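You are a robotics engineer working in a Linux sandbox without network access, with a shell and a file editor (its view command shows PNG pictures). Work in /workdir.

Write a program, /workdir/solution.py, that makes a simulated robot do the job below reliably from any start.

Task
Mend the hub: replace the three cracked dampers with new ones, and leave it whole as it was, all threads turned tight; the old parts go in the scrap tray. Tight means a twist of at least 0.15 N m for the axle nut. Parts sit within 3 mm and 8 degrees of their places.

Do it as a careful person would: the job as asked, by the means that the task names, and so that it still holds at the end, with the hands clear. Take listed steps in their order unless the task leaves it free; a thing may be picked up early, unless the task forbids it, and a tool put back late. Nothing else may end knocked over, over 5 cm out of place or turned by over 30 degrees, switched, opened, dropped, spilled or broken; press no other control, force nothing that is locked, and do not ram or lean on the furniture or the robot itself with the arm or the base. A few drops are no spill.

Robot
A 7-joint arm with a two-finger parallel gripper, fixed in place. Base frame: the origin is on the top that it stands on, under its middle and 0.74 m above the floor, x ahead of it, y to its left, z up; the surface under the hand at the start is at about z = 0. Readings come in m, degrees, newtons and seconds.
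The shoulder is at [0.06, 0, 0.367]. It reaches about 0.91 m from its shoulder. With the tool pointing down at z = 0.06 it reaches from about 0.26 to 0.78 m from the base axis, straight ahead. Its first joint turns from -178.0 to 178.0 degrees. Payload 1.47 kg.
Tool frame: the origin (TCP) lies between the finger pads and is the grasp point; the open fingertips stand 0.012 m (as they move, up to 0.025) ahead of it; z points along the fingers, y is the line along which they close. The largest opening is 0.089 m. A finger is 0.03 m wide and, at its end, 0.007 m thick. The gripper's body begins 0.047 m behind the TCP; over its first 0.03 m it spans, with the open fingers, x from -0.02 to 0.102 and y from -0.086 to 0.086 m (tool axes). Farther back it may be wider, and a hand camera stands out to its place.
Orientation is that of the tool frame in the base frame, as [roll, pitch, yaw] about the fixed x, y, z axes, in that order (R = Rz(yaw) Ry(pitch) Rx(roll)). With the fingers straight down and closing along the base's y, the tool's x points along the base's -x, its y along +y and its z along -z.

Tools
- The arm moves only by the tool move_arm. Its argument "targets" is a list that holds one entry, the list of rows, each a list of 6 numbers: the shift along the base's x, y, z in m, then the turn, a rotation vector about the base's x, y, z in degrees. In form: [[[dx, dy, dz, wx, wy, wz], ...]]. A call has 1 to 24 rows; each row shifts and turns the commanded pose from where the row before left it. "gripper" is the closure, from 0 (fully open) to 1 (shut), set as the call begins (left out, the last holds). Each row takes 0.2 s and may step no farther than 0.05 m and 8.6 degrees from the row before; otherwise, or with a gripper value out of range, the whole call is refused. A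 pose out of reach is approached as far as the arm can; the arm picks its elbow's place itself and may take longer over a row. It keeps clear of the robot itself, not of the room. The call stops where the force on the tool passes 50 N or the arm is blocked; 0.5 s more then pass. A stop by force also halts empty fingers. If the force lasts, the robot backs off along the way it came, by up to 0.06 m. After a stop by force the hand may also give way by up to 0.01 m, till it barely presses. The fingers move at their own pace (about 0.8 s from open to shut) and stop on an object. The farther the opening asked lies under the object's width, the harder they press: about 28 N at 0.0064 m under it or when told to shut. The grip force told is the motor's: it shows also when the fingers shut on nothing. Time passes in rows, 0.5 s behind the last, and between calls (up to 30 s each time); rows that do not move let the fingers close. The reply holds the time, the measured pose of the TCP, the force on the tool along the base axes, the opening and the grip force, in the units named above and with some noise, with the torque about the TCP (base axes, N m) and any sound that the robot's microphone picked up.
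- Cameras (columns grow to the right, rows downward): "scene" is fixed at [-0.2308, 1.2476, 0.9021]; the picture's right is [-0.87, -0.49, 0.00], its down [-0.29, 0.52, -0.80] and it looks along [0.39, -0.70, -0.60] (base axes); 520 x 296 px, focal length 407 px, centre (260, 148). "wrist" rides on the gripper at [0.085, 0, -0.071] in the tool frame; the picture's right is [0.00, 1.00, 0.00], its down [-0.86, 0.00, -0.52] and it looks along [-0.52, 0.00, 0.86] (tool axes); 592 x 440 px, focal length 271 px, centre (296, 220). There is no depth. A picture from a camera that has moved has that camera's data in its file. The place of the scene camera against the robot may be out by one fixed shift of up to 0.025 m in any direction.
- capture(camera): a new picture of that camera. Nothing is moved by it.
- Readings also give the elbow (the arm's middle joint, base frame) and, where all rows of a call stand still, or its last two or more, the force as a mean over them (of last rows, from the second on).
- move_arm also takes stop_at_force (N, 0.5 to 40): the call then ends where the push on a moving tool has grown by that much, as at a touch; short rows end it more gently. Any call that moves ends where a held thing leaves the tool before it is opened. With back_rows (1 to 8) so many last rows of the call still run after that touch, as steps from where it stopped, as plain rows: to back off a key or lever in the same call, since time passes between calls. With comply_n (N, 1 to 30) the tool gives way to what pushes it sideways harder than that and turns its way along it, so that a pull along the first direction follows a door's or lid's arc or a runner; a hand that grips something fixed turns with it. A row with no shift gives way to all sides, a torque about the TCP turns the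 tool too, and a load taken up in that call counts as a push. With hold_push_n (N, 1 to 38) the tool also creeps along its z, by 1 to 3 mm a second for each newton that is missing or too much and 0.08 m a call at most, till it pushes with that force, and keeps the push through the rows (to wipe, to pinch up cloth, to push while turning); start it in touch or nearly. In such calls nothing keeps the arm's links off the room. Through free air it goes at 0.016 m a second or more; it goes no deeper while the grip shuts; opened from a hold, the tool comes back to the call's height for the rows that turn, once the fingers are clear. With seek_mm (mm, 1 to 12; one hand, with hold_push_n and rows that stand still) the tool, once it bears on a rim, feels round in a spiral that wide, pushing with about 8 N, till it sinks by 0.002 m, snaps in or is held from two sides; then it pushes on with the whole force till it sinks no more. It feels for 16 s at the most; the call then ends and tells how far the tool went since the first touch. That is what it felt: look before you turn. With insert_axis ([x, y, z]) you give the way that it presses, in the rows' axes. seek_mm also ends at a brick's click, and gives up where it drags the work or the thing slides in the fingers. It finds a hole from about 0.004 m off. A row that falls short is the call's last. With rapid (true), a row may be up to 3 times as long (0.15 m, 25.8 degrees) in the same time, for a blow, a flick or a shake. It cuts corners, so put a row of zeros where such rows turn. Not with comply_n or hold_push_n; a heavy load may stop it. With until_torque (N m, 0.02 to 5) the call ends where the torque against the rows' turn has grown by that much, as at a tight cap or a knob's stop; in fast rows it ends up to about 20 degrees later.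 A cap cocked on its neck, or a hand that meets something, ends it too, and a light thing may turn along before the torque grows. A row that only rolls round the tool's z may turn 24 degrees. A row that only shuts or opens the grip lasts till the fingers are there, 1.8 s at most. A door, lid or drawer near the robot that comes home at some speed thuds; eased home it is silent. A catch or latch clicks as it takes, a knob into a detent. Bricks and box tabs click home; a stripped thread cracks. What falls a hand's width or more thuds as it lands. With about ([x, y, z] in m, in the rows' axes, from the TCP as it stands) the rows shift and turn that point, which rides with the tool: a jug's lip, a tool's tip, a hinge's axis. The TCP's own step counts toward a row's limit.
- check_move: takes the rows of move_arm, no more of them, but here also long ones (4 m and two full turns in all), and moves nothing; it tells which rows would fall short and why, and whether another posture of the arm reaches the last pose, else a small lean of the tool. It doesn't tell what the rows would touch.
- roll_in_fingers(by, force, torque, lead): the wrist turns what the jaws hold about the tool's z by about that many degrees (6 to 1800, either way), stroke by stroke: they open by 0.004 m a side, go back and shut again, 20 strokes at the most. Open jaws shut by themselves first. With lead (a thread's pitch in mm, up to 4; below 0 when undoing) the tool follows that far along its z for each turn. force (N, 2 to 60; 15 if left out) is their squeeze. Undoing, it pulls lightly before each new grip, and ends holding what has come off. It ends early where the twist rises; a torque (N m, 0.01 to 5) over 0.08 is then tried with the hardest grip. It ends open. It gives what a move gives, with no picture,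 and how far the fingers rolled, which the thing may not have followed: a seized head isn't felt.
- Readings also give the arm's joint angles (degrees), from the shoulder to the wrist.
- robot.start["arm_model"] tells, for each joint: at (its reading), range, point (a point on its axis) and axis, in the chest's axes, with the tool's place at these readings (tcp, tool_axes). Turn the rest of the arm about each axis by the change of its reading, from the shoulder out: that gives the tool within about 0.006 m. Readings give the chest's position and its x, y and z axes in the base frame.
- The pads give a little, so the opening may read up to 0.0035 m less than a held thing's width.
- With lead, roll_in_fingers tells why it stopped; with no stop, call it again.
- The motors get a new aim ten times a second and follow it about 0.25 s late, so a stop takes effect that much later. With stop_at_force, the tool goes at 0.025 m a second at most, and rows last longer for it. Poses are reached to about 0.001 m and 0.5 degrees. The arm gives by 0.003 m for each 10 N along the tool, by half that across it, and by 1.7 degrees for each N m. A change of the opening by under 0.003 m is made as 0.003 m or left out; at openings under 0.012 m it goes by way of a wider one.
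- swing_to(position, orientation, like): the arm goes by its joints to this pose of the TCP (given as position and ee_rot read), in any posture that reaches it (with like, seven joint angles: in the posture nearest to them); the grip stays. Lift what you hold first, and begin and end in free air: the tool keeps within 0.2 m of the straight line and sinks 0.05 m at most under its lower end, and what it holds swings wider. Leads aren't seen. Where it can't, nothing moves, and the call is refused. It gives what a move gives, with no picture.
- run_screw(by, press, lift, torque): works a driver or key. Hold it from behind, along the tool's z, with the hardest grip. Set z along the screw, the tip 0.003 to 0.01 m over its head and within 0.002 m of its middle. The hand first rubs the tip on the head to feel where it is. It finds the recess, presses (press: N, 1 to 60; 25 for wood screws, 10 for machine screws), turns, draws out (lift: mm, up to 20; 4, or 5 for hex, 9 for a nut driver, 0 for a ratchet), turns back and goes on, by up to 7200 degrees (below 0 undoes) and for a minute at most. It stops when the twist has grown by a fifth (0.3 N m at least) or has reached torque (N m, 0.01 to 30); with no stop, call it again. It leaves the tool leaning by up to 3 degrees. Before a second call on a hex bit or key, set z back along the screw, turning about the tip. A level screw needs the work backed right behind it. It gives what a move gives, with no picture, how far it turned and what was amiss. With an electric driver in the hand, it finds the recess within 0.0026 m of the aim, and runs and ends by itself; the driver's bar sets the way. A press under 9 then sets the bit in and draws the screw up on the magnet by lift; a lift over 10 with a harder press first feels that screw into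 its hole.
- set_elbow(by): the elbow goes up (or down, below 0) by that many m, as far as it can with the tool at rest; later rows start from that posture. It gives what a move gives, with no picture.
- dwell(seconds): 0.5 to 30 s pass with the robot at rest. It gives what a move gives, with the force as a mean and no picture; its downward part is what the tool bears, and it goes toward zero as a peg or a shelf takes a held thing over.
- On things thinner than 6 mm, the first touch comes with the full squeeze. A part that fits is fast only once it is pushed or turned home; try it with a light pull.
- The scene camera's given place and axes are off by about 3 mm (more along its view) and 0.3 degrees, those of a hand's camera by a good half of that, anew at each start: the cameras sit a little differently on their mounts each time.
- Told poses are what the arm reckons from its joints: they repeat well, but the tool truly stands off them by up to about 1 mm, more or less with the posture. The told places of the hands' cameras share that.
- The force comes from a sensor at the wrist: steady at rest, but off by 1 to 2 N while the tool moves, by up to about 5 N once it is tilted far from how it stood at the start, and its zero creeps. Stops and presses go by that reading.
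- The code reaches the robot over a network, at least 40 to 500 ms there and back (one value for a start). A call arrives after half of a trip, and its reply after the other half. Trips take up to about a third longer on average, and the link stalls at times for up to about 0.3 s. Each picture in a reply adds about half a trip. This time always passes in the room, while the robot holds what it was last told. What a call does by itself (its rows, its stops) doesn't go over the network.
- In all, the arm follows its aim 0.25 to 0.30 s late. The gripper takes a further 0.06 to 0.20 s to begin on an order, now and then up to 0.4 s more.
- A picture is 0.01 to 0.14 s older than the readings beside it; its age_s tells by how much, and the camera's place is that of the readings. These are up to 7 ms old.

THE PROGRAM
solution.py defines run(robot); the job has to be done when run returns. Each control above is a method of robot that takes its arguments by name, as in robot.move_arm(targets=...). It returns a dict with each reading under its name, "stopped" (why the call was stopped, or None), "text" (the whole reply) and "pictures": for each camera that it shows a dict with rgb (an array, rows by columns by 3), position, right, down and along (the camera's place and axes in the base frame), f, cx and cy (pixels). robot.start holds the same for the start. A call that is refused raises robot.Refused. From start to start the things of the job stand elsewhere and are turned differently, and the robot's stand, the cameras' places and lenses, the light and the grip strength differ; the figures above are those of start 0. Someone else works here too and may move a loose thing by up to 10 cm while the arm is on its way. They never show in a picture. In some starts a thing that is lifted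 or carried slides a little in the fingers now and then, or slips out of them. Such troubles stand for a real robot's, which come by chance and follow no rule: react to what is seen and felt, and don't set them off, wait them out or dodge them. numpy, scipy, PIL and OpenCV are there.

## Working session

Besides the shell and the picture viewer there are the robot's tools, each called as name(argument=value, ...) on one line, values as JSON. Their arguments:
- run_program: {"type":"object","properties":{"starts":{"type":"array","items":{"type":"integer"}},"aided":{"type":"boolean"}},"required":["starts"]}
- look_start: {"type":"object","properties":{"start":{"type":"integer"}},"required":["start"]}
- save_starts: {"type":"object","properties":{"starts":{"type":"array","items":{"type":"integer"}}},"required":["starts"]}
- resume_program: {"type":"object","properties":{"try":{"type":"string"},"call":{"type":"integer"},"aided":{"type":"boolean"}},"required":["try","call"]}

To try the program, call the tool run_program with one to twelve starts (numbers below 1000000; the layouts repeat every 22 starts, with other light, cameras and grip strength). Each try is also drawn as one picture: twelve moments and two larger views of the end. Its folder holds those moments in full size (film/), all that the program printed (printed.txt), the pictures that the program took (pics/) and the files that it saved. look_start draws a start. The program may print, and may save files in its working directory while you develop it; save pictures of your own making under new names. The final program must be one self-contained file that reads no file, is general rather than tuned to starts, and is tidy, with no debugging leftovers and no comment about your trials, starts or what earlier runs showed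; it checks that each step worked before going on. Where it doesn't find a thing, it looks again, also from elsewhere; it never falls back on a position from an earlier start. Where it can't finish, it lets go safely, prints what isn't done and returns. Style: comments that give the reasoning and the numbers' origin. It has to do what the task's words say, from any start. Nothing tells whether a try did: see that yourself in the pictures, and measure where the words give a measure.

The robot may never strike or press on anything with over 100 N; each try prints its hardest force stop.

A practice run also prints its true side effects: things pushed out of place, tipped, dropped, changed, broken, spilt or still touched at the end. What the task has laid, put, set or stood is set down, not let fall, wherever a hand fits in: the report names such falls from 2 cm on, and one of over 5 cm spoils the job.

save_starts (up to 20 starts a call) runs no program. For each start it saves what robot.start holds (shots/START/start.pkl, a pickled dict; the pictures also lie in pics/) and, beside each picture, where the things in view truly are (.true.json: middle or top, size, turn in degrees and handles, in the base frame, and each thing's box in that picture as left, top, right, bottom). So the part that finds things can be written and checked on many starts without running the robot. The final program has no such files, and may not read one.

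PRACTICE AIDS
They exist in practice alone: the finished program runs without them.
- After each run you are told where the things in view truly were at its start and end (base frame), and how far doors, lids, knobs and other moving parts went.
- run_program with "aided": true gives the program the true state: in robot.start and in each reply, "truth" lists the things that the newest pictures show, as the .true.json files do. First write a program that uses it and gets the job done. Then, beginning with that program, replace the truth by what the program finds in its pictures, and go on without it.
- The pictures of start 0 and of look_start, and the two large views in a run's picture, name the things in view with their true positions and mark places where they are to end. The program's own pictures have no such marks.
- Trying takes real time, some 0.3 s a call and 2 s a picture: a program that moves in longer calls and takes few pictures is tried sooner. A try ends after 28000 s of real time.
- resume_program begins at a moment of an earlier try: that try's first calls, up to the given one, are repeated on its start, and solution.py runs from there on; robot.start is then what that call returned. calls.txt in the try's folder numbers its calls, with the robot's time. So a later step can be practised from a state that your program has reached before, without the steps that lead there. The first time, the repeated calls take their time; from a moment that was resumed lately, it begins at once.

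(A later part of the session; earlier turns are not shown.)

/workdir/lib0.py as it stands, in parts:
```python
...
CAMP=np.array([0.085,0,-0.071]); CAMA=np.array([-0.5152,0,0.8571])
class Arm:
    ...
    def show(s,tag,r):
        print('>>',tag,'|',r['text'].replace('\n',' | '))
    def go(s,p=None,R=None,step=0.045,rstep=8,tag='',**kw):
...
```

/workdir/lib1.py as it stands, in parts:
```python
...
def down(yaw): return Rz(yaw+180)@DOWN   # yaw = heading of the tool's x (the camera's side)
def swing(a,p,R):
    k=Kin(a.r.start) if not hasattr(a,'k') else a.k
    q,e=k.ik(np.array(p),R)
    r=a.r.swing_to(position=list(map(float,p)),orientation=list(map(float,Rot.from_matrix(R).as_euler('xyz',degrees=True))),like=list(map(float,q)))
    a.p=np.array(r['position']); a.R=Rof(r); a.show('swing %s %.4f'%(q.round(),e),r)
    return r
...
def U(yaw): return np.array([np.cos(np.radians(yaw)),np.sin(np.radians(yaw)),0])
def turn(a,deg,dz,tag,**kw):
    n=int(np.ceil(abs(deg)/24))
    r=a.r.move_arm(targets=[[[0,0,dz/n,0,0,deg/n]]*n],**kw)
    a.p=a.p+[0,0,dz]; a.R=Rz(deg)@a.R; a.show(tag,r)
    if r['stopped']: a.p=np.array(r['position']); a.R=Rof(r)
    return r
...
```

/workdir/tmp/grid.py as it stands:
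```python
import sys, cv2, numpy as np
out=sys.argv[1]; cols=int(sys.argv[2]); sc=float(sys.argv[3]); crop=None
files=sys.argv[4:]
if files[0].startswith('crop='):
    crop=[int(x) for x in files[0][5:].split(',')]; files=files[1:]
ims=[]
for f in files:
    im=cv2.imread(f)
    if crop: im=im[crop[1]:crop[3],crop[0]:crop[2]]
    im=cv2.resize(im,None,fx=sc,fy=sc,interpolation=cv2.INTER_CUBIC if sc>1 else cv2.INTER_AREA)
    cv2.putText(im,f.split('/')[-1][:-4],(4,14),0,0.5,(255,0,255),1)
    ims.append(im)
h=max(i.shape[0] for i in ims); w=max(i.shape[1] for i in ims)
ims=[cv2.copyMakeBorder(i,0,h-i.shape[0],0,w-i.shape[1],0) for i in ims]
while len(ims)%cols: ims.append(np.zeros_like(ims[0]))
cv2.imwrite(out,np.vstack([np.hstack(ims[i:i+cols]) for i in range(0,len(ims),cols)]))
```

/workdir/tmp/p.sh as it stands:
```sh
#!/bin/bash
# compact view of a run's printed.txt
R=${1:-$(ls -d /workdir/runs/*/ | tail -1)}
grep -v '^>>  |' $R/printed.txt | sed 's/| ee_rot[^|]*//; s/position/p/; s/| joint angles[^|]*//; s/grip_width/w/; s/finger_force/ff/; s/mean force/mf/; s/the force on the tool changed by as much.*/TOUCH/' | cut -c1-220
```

resume_program(try="runs/011_start0", call=268, aided=true)

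```text
start 0: the program ran to its end; ended at 550 s after 88 calls; force stops 0; side effects: none; picture: runs/012_start0/film.png
truly, at the start (base frame, m): rear hub middle [0.362, 0.386, 0.066], turned -66.0 degrees; rear sprocket middle [0.362, 0.386, 0.077], turned 24.0 degrees; new damper middle [0.288, 0.71, 0.021], turned 57.0 degrees; new damper middle [0.337, 0.62, 0.021], turned 149.0 degrees; new damper middle [0.244, 0.52, 0.021], turned 171.0 degrees; axle nut middle [0.362, 0.386, 0.12], turned -66.0 degrees; hub scrap top [0.289, 0.18, 0.004], turned -94.0 degrees; scrap tray middle [0.289, 0.18, 0.018], turned -94.0 degrees
truly, at the end (base frame, m): rear hub middle [0.362, 0.386, 0.066], turned -66.0 degrees; rear sprocket middle [0.363, 0.386, 0.077], turned 24.0 degrees; spacer collar middle [0.362, 0.387, 0.106], turned -68.0 degrees; axle nut middle [0.362, 0.386, 0.12], turned 146.0 degrees; cracked damper middle [0.249, 0.201, 0.016], turned 23.0 degrees; cracked damper middle [0.294, 0.2, 0.016], turned 146.0 degrees; cracked damper middle [0.283, 0.14, 0.016], turned -1.0 degrees; hub scrap top [0.289, 0.18, 0.004], turned -94.0 degrees; leaflet middle [0.575, 0.39, 0.133], turned -90.0 degrees; scrap tray middle [0.289, 0.18, 0.018], turned -94.0 degrees; parts board middle [0.29, 0.615, 0.005], turned -90.0 degrees
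0.0192 | finger_force: 28.1 | joint angles: [50.9, 20.8, 1.0, 123.8, -0.6, 35.5, -38.0] | stopped in row 10: the torque grew by the amount asked; the commanded pose is now the measured one
    T axle nut [0.362, 0.386, 0.12] yaw 150.0 tilt 0 [0.114, 0.127]
>> dwell | t: 541.2 | position: [0.3626, 0.3858, 0.1414] | ee_rot: [180.0, 0.1, 90.9] | force: [1.0, -0.8, -0.9] | mean force: [0.95, -0.83, 0.26] | moment: [0.03, -0.04, -0.08] | grip_width: 0.0192 | finger_force: 27.4 | joint angles: [50.8, 20.8, 1.1, 123.8, -0.7, 35.5, -38.5]
>> more | t: 542.6 | position: [0.3626, 0.386, 0.1414] | ee_rot: [180.0, 0.1, 89.2] | force: [0.4, 0.2, 0.2] | mean force: [0.99, 0.07, -0.09] | moment: [0.03, 0.1, 0.16] | grip_width: 0.0192 | finger_force: 27.9 | joint angles: [51.1, 20.8, 0.8, 123.8, -0.6, 35.5, -36.8]
[180.0, 0.1, 89.2]
    T axle nut [0.362, 0.386, 0.12] yaw 150.0 tilt 0 [0.114, 0.127]
>> more | t: 544.2 | position: [0.3626, 0.386, 0.1414] | ee_rot: [180.0, 0.1, 87.5] | force: [0.5, 0.2, 0.7] | mean force: [0.76, 0.18, 0.34] | moment: [-0.07, -0.04, 0.25] | grip_width: 0.0192 | finger_force: 27.8 | joint angles: [51.4, 20.8, 0.6, 123.8, -0.4, 35.5, -35.3]
[180.0, 0.1, 87.5]
    T axle nut [0.362, 0.386, 0.12] yaw 149.0 tilt 0 [0.114, 0.127]
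>> more | t: 545.9 | position: [0.3626, 0.386, 0.1414] | ee_rot: [180.0, 0.0, 85.3] | force: [0.6, -0.3, 0.5] | mean force: [1.06, -0.1, 0.03] | moment: [0.07, 0.17, 0.27] | grip_width: 0.0192 | finger_force: 28.2 | joint angles: [51.7, 20.8, 0.3, 123.8, -0.2, 35.5, -33.2]
[180.0, 0.0, 85.3]
    T axle nut [0.362, 0.386, 0.12] yaw 147.0 tilt 0 [0.114, 0.127]
>> more | t: 547.5 | position: [0.3626, 0.3861, 0.1414] | ee_rot: [-180.0, 0.0, 83.5] | force: [1.1, 0.2, 0.0] | mean force: [1.22, -0.03, -0.02] | moment: [0.05, 0.17, 0.36] | grip_width: 0.0192 | finger_force: 28.0 | joint angles: [51.9, 20.8, 0.0, 123.8, 0.0, 35.5, -31.6]
[-180.0, 0.0, 83.5]
    T axle nut [0.362, 0.386, 0.12] yaw 146.0 tilt 0 [0.114, 0.127]
>> grip | t: 549.2 | position: [0.3626, 0.3861, 0.1413] | ee_rot: [180.0, 0.0, 82.8] | force: [0.6, 0.5, -0.3] | mean force: [0.71, 0.27, -0.08] | moment: [-0.07, 0.08, -0.01] | grip_width: 0.0404 | finger_force: 0.0 | joint angles: [52.0, 20.8, -0.1, 123.8, 0.1, 35.5, -31.0]
>>  | t: 550.4 | position: [0.3612, 0.3857, 0.1995] | ee_rot: [180.0, 0.0, 82.8] | force: [0.6, -0.2, -0.6] | moment: [0.04, 0.07, -0.01] | grip_width: 0.0404 | finger_force: 0.0 | joint angles: [51.6, 13.7, 0.4, 122.4, -0.1, 43.9, -30.7]
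```

```bash
cd /workdir; tmp/p.sh | grep -v -e return -e '>> grip'; R=$(ls -d runs/*/ | tail -1); python3 tmp/grid.py tmp/b.png 4 2.2 crop=200,150,400,350 $R/sp_above.png $R/sp_at.png $R/sp_over.png $R/sp_in.png $R/nut_above.png $R/nut_at.png $R/nut_over.png $R/nut_on.png
```

```text
    T spacer collar [0.362, 0.386, 0.136] yaw -67.0 tilt 0 [0.128, 0.144]
>> sp insert | t: 437.6 | p: [0.3617, 0.3868, 0.1262] | force: [1.6, 0.3, 0.5] | moment: [-0.03, 0.0, 0.0] | w: 0.0216 | ff: 27.9 | stopped in row 18: TOUCH
    T spacer collar [0.362, 0.387, 0.106] yaw -67.0 tilt 0 [0.098, 0.114]
    T axle nut [0.362, 0.386, 0.135] yaw 170.0 tilt 1 [0.128, 0.142]
>> nut on | t: 455.3 | p: [0.3616, 0.386, 0.1493] | force: [0.7, 0.3, -0.1] | moment: [-0.03, 0.11, 0.0] | w: 0.0188 | ff: 27.8 | stopped in row 11: TOUCH
    T axle nut [0.362, 0.386, 0.128] yaw 170.0 tilt 0 [0.121, 0.134]
>> press | t: 456.5 | p: [0.3616, 0.386, 0.1493] | force: [-0.2, -0.7, 2.3] | moment: [-0.05, 0.08, 0.0] | w: 0.0188 | ff: 27.8 
>> do | t: 459.2 | p: [0.3627, 0.3846, 0.1486] | force: [2.4, -0.9, 2.3] | moment: [-0.06, 0.05, -0.03] | w: 0.0188 | ff: 27.6 
    T axle nut [0.362, 0.386, 0.127] yaw -70.0 tilt 0 [0.121, 0.134]
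>> do | t: 467.7 | p: [0.3625, 0.3851, 0.1473] | force: [3.2, -0.1, 1.9] | moment: [-0.1, 0.12, 0.02] | w: 0.0188 | ff: 27.7 
    T axle nut [0.362, 0.386, 0.126] yaw 50.0 tilt 0 [0.12, 0.133]
>> do | t: 476.2 | p: [0.3627, 0.385, 0.1466] | force: [2.9, -0.5, 2.3] | moment: [-0.06, 0.09, 0.01] | w: 0.0188 | ff: 28.1 
    T axle nut [0.362, 0.386, 0.125] yaw 170.0 tilt 0 [0.119, 0.132]
>> do | t: 484.7 | p: [0.363, 0.3847, 0.146] | force: [0.8, -1.3, 3.8] | moment: [-0.09, 0.13, 0.02] | w: 0.0188 | ff: 27.9 
    T axle nut [0.362, 0.386, 0.125] yaw -70.0 tilt 0 [0.118, 0.131]
>> do | t: 493.2 | p: [0.3628, 0.3847, 0.145] | force: [2.4, 0.7, 1.9] | moment: [-0.07, 0.14, 0.01] | w: 0.0188 | ff: 27.7 
    T axle nut [0.362, 0.386, 0.124] yaw 50.0 tilt 0 [0.117, 0.13]
>> do | t: 501.8 | p: [0.3628, 0.3847, 0.144] | force: [1.0, -1.2, 4.6] | moment: [-0.12, 0.14, 0.02] | w: 0.0188 | ff: 28.2 
    T axle nut [0.362, 0.386, 0.123] yaw 170.0 tilt 0 [0.116, 0.129]
>> do | t: 510.5 | p: [0.3628, 0.3851, 0.1431] | force: [1.2, -1.2, 4.1] | moment: [-0.05, 0.17, 0.01] | w: 0.0188 | ff: 28.0 
    T axle nut [0.362, 0.386, 0.122] yaw -70.0 tilt 0 [0.116, 0.129]
>> do | t: 519.5 | p: [0.3626, 0.3854, 0.1422] | force: [1.5, -1.3, 4.2] | moment: [-0.09, 0.09, 0.0] | w: 0.0192 | ff: 28.3 
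    T axle nut [0.362, 0.386, 0.121] yaw 49.0 tilt 0 [0.115, 0.128]
>> tight | t: 531.4 | p: [0.3633, 0.3853, 0.1418] | force: [3.8, 0.8, 2.0] | moment: [-0.13, 0.1, 0.0] | w: 0.0188 | ff: 28.5 
    T axle nut [0.362, 0.386, 0.121] yaw -142.0 tilt 0 [0.114, 0.127]
>> tight | t: 539.2 | p: [0.3625, 0.3858, 0.1414] | force: [1.6, 0.7, 0.6] | moment: [-0.06, 0.09, -0.26] | w: 0.0192 | ff: 28.1 | stopped in row 10: the torque grew by the amount asked; the commanded pose is now the mea
    T axle nut [0.362, 0.386, 0.12] yaw 150.0 tilt 0 [0.114, 0.127]
>> dwell | t: 541.2 | p: [0.3626, 0.3858, 0.1414] | force: [1.0, -0.8, -0.9] | mf: [0.95, -0.83, 0.26] | moment: [0.03, -0.04, -0.08] | w: 0.0192 | ff: 27.4 
>> more | t: 542.6 | p: [0.3626, 0.386, 0.1414] | force: [0.4, 0.2, 0.2] | mf: [0.99, 0.07, -0.09] | moment: [0.03, 0.1, 0.16] | w: 0.0192 | ff: 27.9 
[180.0, 0.1, 89.2]
    T axle nut [0.362, 0.386, 0.12] yaw 150.0 tilt 0 [0.114, 0.127]
>> more | t: 544.2 | p: [0.3626, 0.386, 0.1414] | force: [0.5, 0.2, 0.7] | mf: [0.76, 0.18, 0.34] | moment: [-0.07, -0.04, 0.25] | w: 0.0192 | ff: 27.8 
[180.0, 0.1, 87.5]
    T axle nut [0.362, 0.386, 0.12] yaw 149.0 tilt 0 [0.114, 0.127]
>> more | t: 545.9 | p: [0.3626, 0.386, 0.1414] | force: [0.6, -0.3, 0.5] | mf: [1.06, -0.1, 0.03] | moment: [0.07, 0.17, 0.27] | w: 0.0192 | ff: 28.2 
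[180.0, 0.0, 85.3]
    T axle nut [0.362, 0.386, 0.12] yaw 147.0 tilt 0 [0.114, 0.127]
>> more | t: 547.5 | p: [0.3626, 0.3861, 0.1414] | force: [1.1, 0.2, 0.0] | mf: [1.22, -0.03, -0.02] | moment: [0.05, 0.17, 0.36] | w: 0.0192 | ff: 28.0 
[-180.0, 0.0, 83.5]
    T axle nut [0.362, 0.386, 0.12] yaw 146.0 tilt 0 [0.114, 0.127]
```

View /workdir/tmp/b.png

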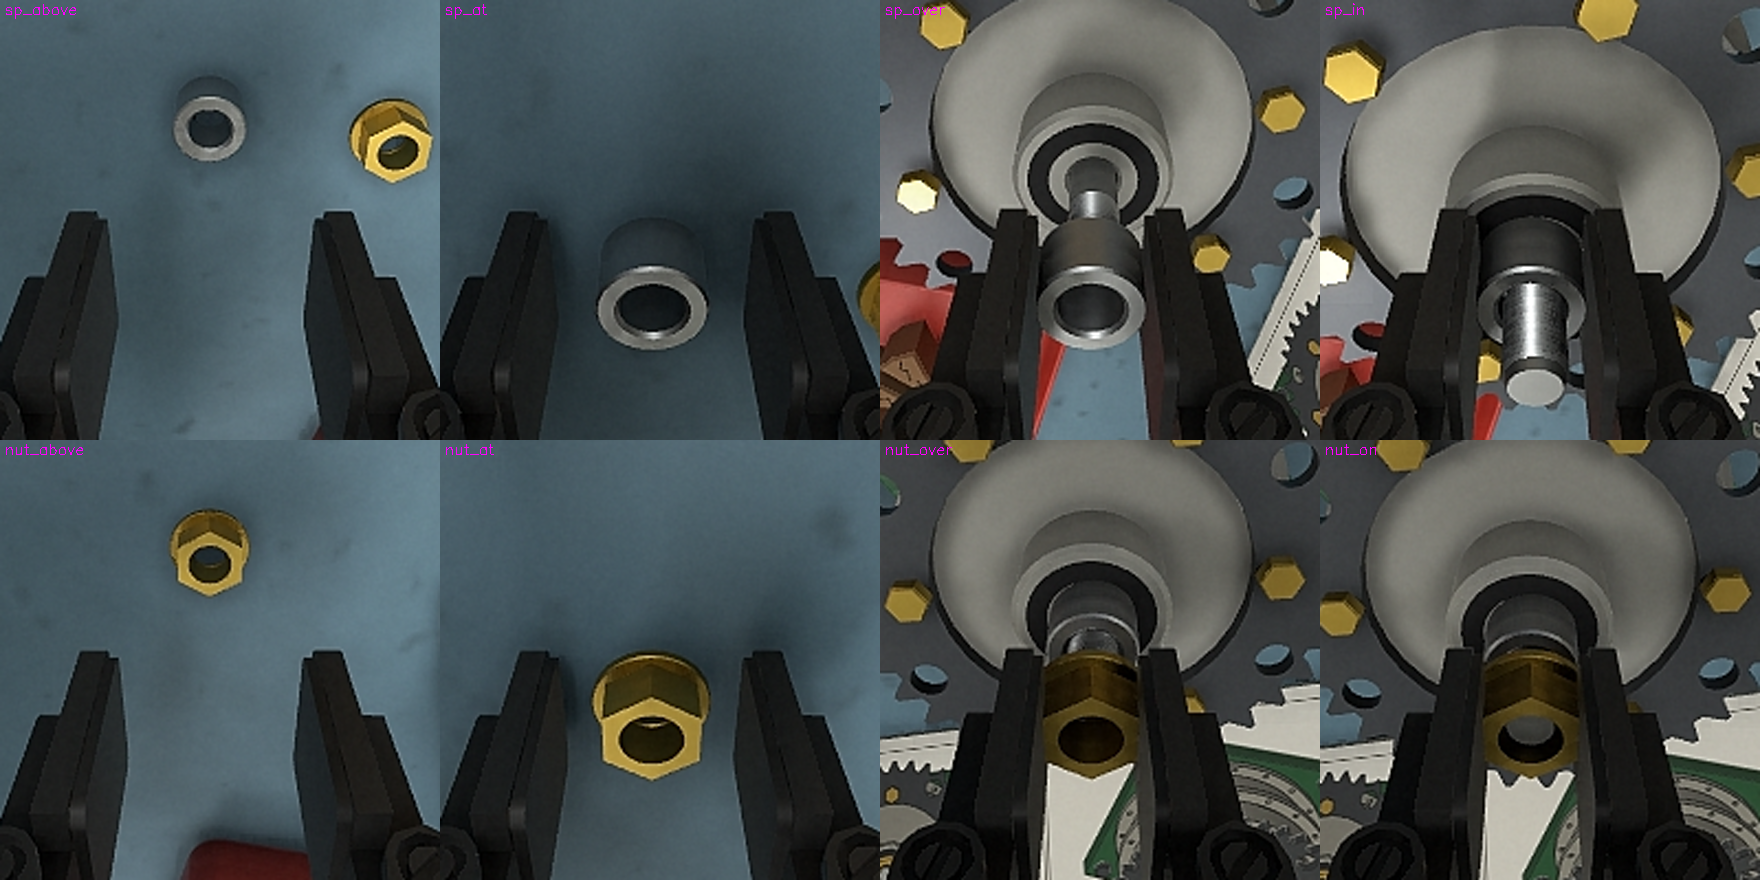

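```bash
cd /workdir; cat > main0.py <<'E'
def snap2(a,name):
    r=a.r.capture(camera='wrist'); pic=r['pictures']['wrist']
    pickle.dump({'pic':pic,'r':{k:v for k,v in r.items() if k not in('pictures',)}},open(name+'.pkl','wb'))
    for t in r['truth']:
        if 'centre' in t: a.T[(t['name'],tuple(t['centre']))]=t
    return r
def tilt(head,out,az): return Rot.from_rotvec(-out*U(az+90),degrees=True).as_matrix()@down(head)
def run(robot):
    a=Arm(robot); a.T={}; Arm.show=lambda s,t,r: print(t,r['t'],r['position'],r['joint angles'],r['stopped'],[l for l in r['text'].split('\n') if 'reach' in l])
    S=np.array([0.06,0,0])
    hubt=[t for t in robot.start['truth'] if t['name']=='rear hub'][0]
    hub=np.array(hubt['centre'])*[1,1,0]
    az=np.degrees(np.arctan2(hub[1],hub[0]-0.06))
    a.go(a.p*[1,1,0]+[0,0,0.45])
    swing(a,S+U(az)*0.40+[0,0,0.5],tilt(az,20,az)); snap2(a,'s0')
    for i,(d,r,t) in enumerate([(-35,0.42,35),(0,0.52,42),(35,0.42,35)]):
        a.go(S+U(az+d)*r+[0,0,0.5],tilt(az+d,t,az+d)); snap2(a,'s%d'%(i+1))
    a.go(hub+[0,0,0.3],down(az)); snap2(a,'h0')
    a.show('elbow',robot.set_elbow(by=0.3))
    a.go(hub+[0,0,0.19],down(az-120)); snap2(a,'h1')
    turn(a,120,0,'turn'); snap2(a,'h2')
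    turn(a,120,0,'turn'); snap2(a,'h3')
    a.go(hub+[0,0,0.145]); snap2(a,'h4')
    turn(a,-180,0,'turn'); snap2(a,'h5')
    a.go(hub+[0,0,0.25],down(az))
    ds=[t for t in a.T.values() if t['name']=='new damper']
    for i,t in enumerate(ds):
        c=np.array(t['centre']); azd=np.degrees(np.arctan2(c[1],c[0]-0.06))
        for j,(o,dist) in enumerate([(55,0.26),(28,0.24)]):
            R=tilt(azd,o,azd); v=R@np.array([-0.33,0,0.94])
            a.go(c-v*dist-R@CAMP,R); snap2(a,'d%d%d'%(i,j))
    pickle.dump(a.T,open('truth.pk','wb'))
E
cat lib0.py lib1.py main0.py > solution.py
```

```text
(no output)
```

run_program(starts=[2,8,10,14], aided=true)

```text
start 2: the program ran to its end; ended at 45 s after 35 calls; force stops 0; side effects: none; picture: runs/013_start2/film.png
truly, at the start (base frame, m): rear hub middle [0.508, 0.149, 0.066], turned -133.0 degrees; rear sprocket middle [0.508, 0.149, 0.077], turned -43.0 degrees; spacer collar middle [0.508, 0.149, 0.106], turned -133.0 degrees; new damper middle [0.651, 0.229, 0.021], turned -66.0 degrees; new damper middle [0.701, 0.184, 0.021], turned -57.0 degrees; new damper middle [0.844, 0.262, 0.014], turned -141.0 degrees; axle nut middle [0.508, 0.149, 0.12], turned -133.0 degrees; hub scrap top [0.361, 0.001, 0.004], turned -137.0 degrees; scrap tray middle [0.361, 0.001, 0.018], turned -137.0 degrees; leaflet middle [0.704, -0.038, 0.133], turned -138.0 degrees
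truly, at the end (base frame, m): rear hub middle [0.508, 0.149, 0.066], turned -133.0 degrees; rear sprocket middle [0.508, 0.149, 0.077], turned -43.0 degrees; spacer collar middle [0.508, 0.149, 0.106], turned -133.0 degrees; new damper middle [0.651, 0.229, 0.021], turned -66.0 degrees; new damper middle [0.701, 0.184, 0.021], turned -57.0 degrees; new damper middle [0.844, 0.262, 0.014], turned -141.0 degrees; axle nut middle [0.508, 0.149, 0.12], turned -133.0 degrees; hub scrap top [0.361, 0.001, 0.004], turned -137.0 degrees; parts board middle [0.689, 0.293, 0.005], turned -130.0 degrees; leaflet middle [0.704, -0.038, 0.133], turned -138.0 degrees; duster middle [0.86, 0.493, 0.019], its own corners [[0.849, 0.587, 0.029], [0.848, 0.512, 0.001], [0.79, 0.482, 0.001], [0.963, 0.494, 0.001]], 28% lying open
 0.8 [0.4112, -0.0991, 0.4493] [-41.1, -23.5, 19.9, 118.3, 7.8, 84.0, 156.4] None []
swing [ 18. -30.   0. 123.  -0.  67.  -0.] 0.0000 4.8 [0.4395, 0.1265, 0.5001] [17.8, -30.2, 0.4, 123.2, 0.4, 67.0, -0.6] None []
 7.0 [0.462, -0.1207, 0.4995] [-3.0, -37.7, -10.3, 135.3, -11.3, 47.3, 9.1] None []
 9.3 [0.5533, 0.1647, 0.5002] [18.5, -20.1, 0.0, 127.3, -0.4, 30.9, 0.7] None []
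 11.8 [0.31, 0.3367, 0.4999] [41.8, -37.7, 8.8, 135.5, 9.3, 46.9, -6.5] None []
 14.5 [0.5076, 0.1477, 0.2993] [22.6, 1.8, -4.3, 119.6, 0.1, 58.4, 0.1] None []
elbow 15.7 [0.508, 0.1486, 0.3003] [22.6, 1.9, -4.3, 119.3, 0.1, 58.7, 0.2] None ['out of reach, approached as far as the arm can: row 1']
 19.6 [0.5082, 0.1487, 0.189] [27.8, 12.3, -9.6, 126.5, 3.2, 41.6, 117.9] None []
turn 21.5 [0.5078, 0.1491, 0.1894] [14.6, 11.9, 3.9, 127.0, -1.6, 41.0, 1.5] None []
turn 23.4 [0.5078, 0.1485, 0.1893] [0.9, 12.4, 17.7, 127.1, -5.5, 40.9, -116.1] None []
 25.0 [0.5073, 0.1487, 0.1447] [4.9, 18.0, 13.3, 128.1, -7.0, 34.5, -114.7] None []
turn 27.5 [0.5083, 0.1481, 0.1442] [32.3, 18.2, -13.8, 128.0, 7.2, 34.5, 55.5] None []
 30.0 [0.5081, 0.149, 0.2492] [26.2, 5.9, -7.9, 123.5, 0.8, 50.7, -0.2] None []
 32.1 [0.5189, 0.1767, 0.1211] [4.2, 43.3, 17.8, 149.1, 4.6, -65.9, -13.8] None []
 34.6 [0.5787, 0.1995, 0.1538] [26.7, 23.1, -1.4, 131.7, 26.8, -3.1, -22.4] None []
 37.1 [0.5653, 0.145, 0.12] [-3.8, 45.1, 21.6, 143.0, 6.3, -61.1, -17.6] None []
 39.5 [0.6274, 0.1619, 0.1534] [26.6, 27.8, -6.7, 123.6, 31.3, 1.1, -25.4] None []
 42.0 [0.7101, 0.2171, 0.1138] [1.2, 57.1, 25.2, 108.5, 15.6, -40.2, -30.8] None []
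 44.7 [0.7705, 0.2364, 0.1464] [33.6, 54.4, -19.4, 79.4, 33.0, 22.7, -20.0] None []

start 8: the program ran to its end; ended at 38 s after 35 calls; force stops 0; side effects: none; picture: runs/013_start8/film.png
truly, at the start (base frame, m): rear hub middle [0.266, 0.447, 0.066], turned -95.0 degrees; rear sprocket middle [0.266, 0.447, 0.077], turned -5.0 degrees; spacer collar middle [0.266, 0.447, 0.106], turned -95.0 degrees; new damper middle [0.368, 0.718, 0.014], turned 112.0 degrees; new damper middle [0.213, 0.721, 0.021], turned -83.0 degrees; new damper middle [0.264, 0.655, 0.021], turned -33.0 degrees; axle nut middle [0.266, 0.447, 0.12], turned -95.0 degrees; hub scrap top [0.218, 0.26, 0.004], turned -89.0 degrees; scrap tray middle [0.218, 0.26, 0.018], turned -89.0 degrees; parts board middle [0.233, 0.649, 0.005], turned -88.0 degrees; leaflet middle [0.465, 0.325, 0.133], turned -91.0 degrees
truly, at the end (base frame, m): rear hub middle [0.266, 0.447, 0.066], turned -95.0 degrees; rear sprocket middle [0.266, 0.447, 0.077], turned -5.0 degrees; spacer collar middle [0.266, 0.447, 0.106], turned -95.0 degrees; new damper middle [0.368, 0.718, 0.014], turned 112.0 degrees; new damper middle [0.213, 0.721, 0.021], turned -83.0 degrees; new damper middle [0.264, 0.655, 0.021], turned -33.0 degrees; axle nut middle [0.266, 0.447, 0.12], turned -95.0 degrees; hub scrap top [0.218, 0.26, 0.004], turned -89.0 degrees; parts board middle [0.233, 0.649, 0.005], turned -88.0 degrees; leaflet middle [0.465, 0.325, 0.133], turned -91.0 degrees; scrap tray middle [0.218, 0.26, 0.018], turned -89.0 degrees; duster middle [0.209, 0.907, 0.019], its own corners [[0.134, 0.965, 0.029], [0.187, 0.912, 0.001], [0.167, 0.849, 0.001], [0.281, 0.98, 0.001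]], 28% lying open
 1.4 [0.1719, 0.4336, 0.449] [67.1, -6.0, 7.8, 103.4, 0.9, 82.5, -105.2] None []
swing [ 65. -30.   0. 123.   0.  67.   0.] 0.0000 4.2 [0.2275, 0.3636, 0.5004] [63.1, -30.0, 1.5, 123.0, 1.2, 67.2, -1.0] None []
 6.1 [0.4223, 0.2107, 0.4991] [43.0, -37.7, -9.7, 135.5, -10.9, 47.1, 8.4] None []
 8.2 [0.2771, 0.472, 0.499] [65.5, -20.2, -0.1, 127.6, -0.6, 30.7, 0.4] None []
 10.3 [-0.0154, 0.413, 0.4995] [87.3, -37.6, 10.0, 135.3, 10.4, 47.2, -7.6] None []
 13.4 [0.2644, 0.4468, 0.3002] [66.1, 5.4, -0.6, 115.0, -0.1, 59.3, 0.3] None []
elbow 14.4 [0.2646, 0.4467, 0.3001] [66.1, 5.5, -0.6, 115.0, -0.1, 59.3, 0.3] None ['out of reach, approached as far as the arm can: row 1']
 18.2 [0.2652, 0.4468, 0.1892] [76.5, 15.6, -11.5, 122.0, 4.5, 43.0, 117.1] None []
turn 20.1 [0.2649, 0.4468, 0.19] [62.6, 15.0, 2.9, 122.4, -1.5, 42.5, 1.3] None []
turn 22.6 [0.2659, 0.4465, 0.1887] [47.9, 15.8, 17.8, 122.5, -6.8, 42.4, -115.3] None []
 23.7 [0.2653, 0.4468, 0.1441] [48.7, 21.4, 16.7, 123.5, -9.9, 36.2, -113.0] None []
turn 26.0 [0.2658, 0.4471, 0.1446] [77.9, 21.1, -12.7, 123.3, 7.8, 36.4, 54.6] None []
 28.3 [0.2662, 0.4469, 0.2491] [70.0, 9.3, -4.9, 119.0, 0.9, 51.6, -0.5] None []
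 30.4 [0.3116, 0.5871, 0.1129] [61.3, 50.1, 7.2, 120.2, 3.6, -45.2, -7.5] None []
 31.9 [0.337, 0.6459, 0.1461] [71.4, 44.1, -4.6, 95.9, 10.2, 12.4, -7.3] None []
 33.4 [0.1833, 0.5819, 0.1199] [67.5, 46.3, 12.5, 130.0, 4.9, -50.7, -11.4] None []
 34.9 [0.1966, 0.645, 0.1536] [85.6, 36.7, -6.5, 108.1, 17.1, 7.7, -13.1] None []
 36.4 [0.2222, 0.5195, 0.1204] [59.1, 44.2, 15.1, 139.8, 4.7, -58.0, -12.3] None []
 37.9 [0.2411, 0.5803, 0.1542] [80.0, 29.7, -4.7, 120.6, 22.1, 1.7, -18.1] None []

start 10: the program ran to its end; ended at 54 s after 35 calls; force stops 0; side effects: none; picture: runs/013_start10/film.png
truly, at the start (base frame, m): rear hub middle [0.191, -0.486, 0.066], turned 165.0 degrees; rear sprocket middle [0.191, -0.486, 0.077], turned -105.0 degrees; spacer collar middle [0.191, -0.486, 0.106], turned 165.0 degrees; new damper middle [0.313, -0.635, 0.021], turned 115.0 degrees; new damper middle [0.343, -0.756, 0.021], turned 159.0 degrees; new damper middle [0.151, -0.687, 0.018], turned 76.0 degrees; axle nut middle [0.191, -0.486, 0.12], turned 165.0 degrees; hub scrap top [0.002, -0.36, 0.004], turned 137.0 degrees
truly, at the end (base frame, m): rear hub middle [0.191, -0.486, 0.066], turned 165.0 degrees; rear sprocket middle [0.191, -0.486, 0.077], turned -105.0 degrees; spacer collar middle [0.191, -0.486, 0.106], turned 165.0 degrees; new damper middle [0.313, -0.635, 0.021], turned 115.0 degrees; new damper middle [0.343, -0.756, 0.021], turned 159.0 degrees; new damper middle [0.151, -0.687, 0.018], turned 76.0 degrees; axle nut middle [0.191, -0.486, 0.12], turned 165.0 degrees; hub scrap top [0.002, -0.36, 0.004], turned 137.0 degrees; leaflet middle [-0.04, -0.749, 0.133], turned 137.0 degrees; parts board middle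 [0.302, -0.716, 0.005], turned 131.0 degrees; scrap tray middle [0.002, -0.36, 0.018], turned 137.0 degrees
 1.4 [0.3991, -0.2325, 0.4492] [-40.4, -13.0, 5.2, 110.5, 1.2, 82.4, 144.5] None []
swing [-75. -30.   0. 123.   0.  67.  -0.] 0.0000 5.3 [0.164, -0.3864, 0.4995] [-75.3, -30.2, 0.2, 123.3, 0.5, 66.8, -0.2] None []
 8.3 [-0.0833, -0.3949, 0.5007] [-98.0, -37.2, -9.0, 134.8, -9.7, 47.6, 7.1] None []
 11.4 [0.1966, -0.5018, 0.4996] [-75.4, -20.1, 0.6, 127.2, -0.1, 31.1, 0.0] None []
 14.7 [0.382, -0.2691, 0.5006] [-54.8, -37.9, 11.3, 135.3, 12.0, 47.3, -8.9] None []
 17.8 [0.1908, -0.4862, 0.3008] [-71.3, 8.1, -3.8, 111.5, 0.6, 60.8, -0.6] None []
elbow 19.7 [0.1912, -0.486, 0.3007] [-71.2, 8.0, -3.8, 111.7, 0.4, 60.6, -0.5] None ['out of reach, approached as far as the arm can: row 1']
 23.9 [0.1911, -0.4861, 0.1896] [-62.2, 17.6, -13.4, 119.1, 6.1, 44.2, 115.4] None []
turn 26.4 [0.191, -0.4858, 0.19] [-77.7, 16.9, 3.1, 119.6, -1.9, 43.5, 1.2] None []
turn 29.0 [0.1913, -0.4859, 0.1905] [-94.4, 17.6, 20.2, 120.1, -8.7, 43.1, -114.2] None []
 30.9 [0.1918, -0.4861, 0.1451] [-92.7, 23.2, 18.1, 120.8, -11.5, 37.2, -111.9] None []
turn 34.1 [0.1914, -0.4861, 0.1452] [-63.1, 22.9, -12.0, 120.2, 7.5, 38.1, 54.8] None []
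 37.3 [0.1914, -0.4859, 0.2499] [-68.7, 11.3, -6.4, 116.4, 1.4, 52.4, -1.1] None []
 39.6 [0.2599, -0.5033, 0.1212] [-75.2, 42.8, 7.9, 140.5, 3.0, -58.0, -6.7] None []
 42.2 [0.2848, -0.5628, 0.1552] [-63.8, 29.1, -2.9, 121.5, 12.1, 1.6, -10.0] None []
 44.6 [0.2937, -0.623, 0.1214] [-75.2, 50.6, 8.4, 115.0, 5.8, -40.3, -10.0] None []
 47.2 [0.316, -0.6833, 0.1548] [-62.8, 47.8, -7.5, 87.8, 12.3, 17.1, -7.9] None []
 50.1 [0.1322, -0.5462, 0.1185] [-88.6, 43.8, 6.9, 138.4, 2.3, -56.8, -6.2] None []
 52.5 [0.1394, -0.6097, 0.1522] [-78.2, 30.6, -3.2, 119.3, 10.6, 2.4, -8.6] None []

start 14: the program ran to its end; ended at 40 s after 35 calls; force stops 0; side effects: none; picture: runs/013_start14/film.png
truly, at the start (base frame, m): rear hub middle [0.239, 0.482, 0.066], turned -65.0 degrees; rear sprocket middle [0.239, 0.482, 0.077], turned 25.0 degrees; spacer collar middle [0.239, 0.482, 0.106], turned -65.0 degrees; new damper middle [0.298, 0.655, 0.021], turned -122.0 degrees; new damper middle [0.278, 0.727, 0.021], turned 132.0 degrees; new damper middle [0.397, 0.62, 0.02], turned 173.0 degrees; axle nut middle [0.239, 0.482, 0.12], turned -65.0 degrees; hub scrap top [0.273, 0.265, 0.004], turned -91.0 degrees; scrap tray middle [0.273, 0.265, 0.018], turned -91.0 degrees
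truly, at the end (base frame, m): rear hub middle [0.239, 0.482, 0.066], turned -65.0 degrees; rear sprocket middle [0.239, 0.482, 0.077], turned 25.0 degrees; new damper middle [0.298, 0.655, 0.021], turned -122.0 degrees; new damper middle [0.278, 0.727, 0.021], turned 132.0 degrees; new damper middle [0.397, 0.62, 0.02], turned 173.0 degrees; axle nut middle [0.239, 0.482, 0.12], turned -65.0 degrees; hub scrap top [0.273, 0.265, 0.004], turned -91.0 degrees; leaflet middle [0.572, 0.457, 0.133], turned -91.0 degrees; parts board middle [0.304, 0.733, 0.005], turned -91.0 degrees; scrap tray middle [0.273, 0.265, 0.018], turned -91.0 degrees; duster middle [0.259, 0.957, 0.019], its own corners [[0.184, 1.015, 0.029], [0.237, 0.962, 0.001], [0.217, 0.899, 0.001], [0.33, 1.031, 0.001]], 28% lying open
 0.8 [0.3823, 0.2003, 0.4504] [58.1, -20.9, -21.2, 116.0, -7.5, 83.4, -141.1] None []
swing [ 70. -30.   0. 123.   0.  67.  -0.] 0.0000 4.4 [0.1992, 0.3749, 0.4996] [67.0, -30.1, 1.9, 123.2, 1.4, 67.1, -1.3] None []
 6.6 [0.4058, 0.2384, 0.5011] [46.8, -37.3, -9.2, 134.9, -10.0, 47.5, 7.7] None []
 8.9 [0.2406, 0.488, 0.5005] [68.3, -20.2, 1.3, 127.4, 0.6, 30.5, -0.1] None []
 11.1 [-0.0462, 0.4055, 0.5004] [91.7, -37.8, 9.9, 135.5, 10.3, 47.0, -7.6] None []
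 13.8 [0.2393, 0.4822, 0.3003] [70.7, 9.7, -1.0, 109.6, -0.2, 60.5, 0.2] None []
elbow 15.0 [0.2392, 0.4822, 0.3003] [70.7, 9.7, -1.0, 109.6, -0.2, 60.6, 0.2] None ['out of reach, approached as far as the arm can: row 1']
 18.9 [0.2387, 0.4826, 0.1896] [83.5, 19.6, -14.5, 116.5, 6.6, 45.0, 115.8] None []
turn 20.8 [0.2391, 0.4818, 0.1901] [67.8, 18.5, 2.0, 117.2, -1.4, 44.1, 1.1] None []
turn 22.7 [0.2384, 0.482, 0.1901] [50.5, 19.8, 20.1, 116.9, -9.2, 44.8, -113.4] None []
 23.9 [0.2392, 0.4815, 0.1449] [51.3, 25.1, 18.8, 118.0, -12.3, 38.9, -111.3] None []
turn 26.4 [0.2389, 0.4819, 0.1449] [84.0, 24.6, -14.7, 117.9, 9.4, 38.7, 54.0] None []
 28.9 [0.2388, 0.4819, 0.25] [75.2, 13.0, -5.8, 114.1, 1.4, 52.7, -1.1] None []
 30.9 [0.2492, 0.5214, 0.1212] [63.6, 43.4, 7.8, 138.0, 3.5, -56.0, -6.7] None []
 32.6 [0.2714, 0.5813, 0.1547] [74.4, 30.8, -3.0, 118.6, 12.1, 2.6, -9.6] None []
 34.2 [0.238, 0.5913, 0.1215] [64.9, 47.3, 10.4, 125.5, 4.7, -47.6, -10.2] None []
 36.1 [0.2566, 0.6529, 0.1547] [80.3, 39.9, -6.6, 102.0, 14.0, 10.7, -9.8] None []
 37.7 [0.3285, 0.4964, 0.1195] [52.8, 44.5, 10.2, 136.0, 3.6, -55.1, -8.4] None []
 39.4 [0.3589, 0.5521, 0.1534] [67.2, 32.3, -4.0, 116.2, 15.7, 3.6, -12.4] None []
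```

```bash
cd /workdir; ls runs | tail -4; cat runs/*_start2/printed.txt
```

```text
013_start10
013_start14
013_start2
013_start8
 0.8 [0.4112, -0.0991, 0.4493] [-41.1, -23.5, 19.9, 118.3, 7.8, 84.0, 156.4] None []
swing [ 18. -30.   0. 123.  -0.  67.  -0.] 0.0000 4.8 [0.4395, 0.1265, 0.5001] [17.8, -30.2, 0.4, 123.2, 0.4, 67.0, -0.6] None []
 7.0 [0.462, -0.1207, 0.4995] [-3.0, -37.7, -10.3, 135.3, -11.3, 47.3, 9.1] None []
 9.3 [0.5533, 0.1647, 0.5002] [18.5, -20.1, 0.0, 127.3, -0.4, 30.9, 0.7] None []
 11.8 [0.31, 0.3367, 0.4999] [41.8, -37.7, 8.8, 135.5, 9.3, 46.9, -6.5] None []
 14.5 [0.5076, 0.1477, 0.2993] [22.6, 1.8, -4.3, 119.6, 0.1, 58.4, 0.1] None []
elbow 15.7 [0.508, 0.1486, 0.3003] [22.6, 1.9, -4.3, 119.3, 0.1, 58.7, 0.2] None ['out of reach, approached as far as the arm can: row 1']
 19.6 [0.5082, 0.1487, 0.189] [27.8, 12.3, -9.6, 126.5, 3.2, 41.6, 117.9] None []
turn 21.5 [0.5078, 0.1491, 0.1894] [14.6, 11.9, 3.9, 127.0, -1.6, 41.0, 1.5] None []
turn 23.4 [0.5078, 0.1485, 0.1893] [0.9, 12.4, 17.7, 127.1, -5.5, 40.9, -116.1] None []
 25.0 [0.5073, 0.1487, 0.1447] [4.9, 18.0, 13.3, 128.1, -7.0, 34.5, -114.7] None []
turn 27.5 [0.5083, 0.1481, 0.1442] [32.3, 18.2, -13.8, 128.0, 7.2, 34.5, 55.5] None []
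 30.0 [0.5081, 0.149, 0.2492] [26.2, 5.9, -7.9, 123.5, 0.8, 50.7, -0.2] None []
 32.1 [0.5189, 0.1767, 0.1211] [4.2, 43.3, 17.8, 149.1, 4.6, -65.9, -13.8] None []
 34.6 [0.5787, 0.1995, 0.1538] [26.7, 23.1, -1.4, 131.7, 26.8, -3.1, -22.4] None []
 37.1 [0.5653, 0.145, 0.12] [-3.8, 45.1, 21.6, 143.0, 6.3, -61.1, -17.6] None []
 39.5 [0.6274, 0.1619, 0.1534] [26.6, 27.8, -6.7, 123.6, 31.3, 1.1, -25.4] None []
 42.0 [0.7101, 0.2171, 0.1138] [1.2, 57.1, 25.2, 108.5, 15.6, -40.2, -30.8] None []
 44.7 [0.7705, 0.2364, 0.1464] [33.6, 54.4, -19.4, 79.4, 33.0, 22.7, -20.0] None []
```

```bash
cd /workdir; python3 tmp/grid.py tmp/a.png 4 0.7 runs/013_start{2,8,10}/s{0,1,2,3}.png; python3 tmp/grid.py tmp/b.png 4 3.5 crop=236,105,356,225 runs/013_start2/d2{0,1}.png runs/013_start8/d0{0,1}.png runs/013_start10/d2{0,1}.png runs/013_start14/d2{0,1}.png
```

```text
[ WARN:0@0.006] global loadsave.cpp:275 findDecoder imread_('runs/013_start2/s0.png'): can't open/read file: check file path/integrity
Traceback (most recent call last):
  File "/workdir/tmp/grid.py", line 10, in <module>
    im=cv2.resize(im,None,fx=sc,fy=sc,interpolation=cv2.INTER_CUBIC if sc>1 else cv2.INTER_AREA)
cv2.error: OpenCV(4.12.0) /io/opencv/modules/imgproc/src/resize.cpp:4208: error: (-215:Assertion failed) !ssize.empty() in function 'resize'

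[ WARN:0@0.006] global loadsave.cpp:275 findDecoder imread_('runs/013_start2/d20.png'): can't open/read file: check file path/integrity
Traceback (most recent call last):
  File "/workdir/tmp/grid.py", line 9, in <module>
    if crop: im=im[crop[1]:crop[3],crop[0]:crop[2]]
                ~~^^^^^^^^^^^^^^^^^^^^^^^^^^^^^^^^^
TypeError: 'NoneType' object is not subscriptable
```

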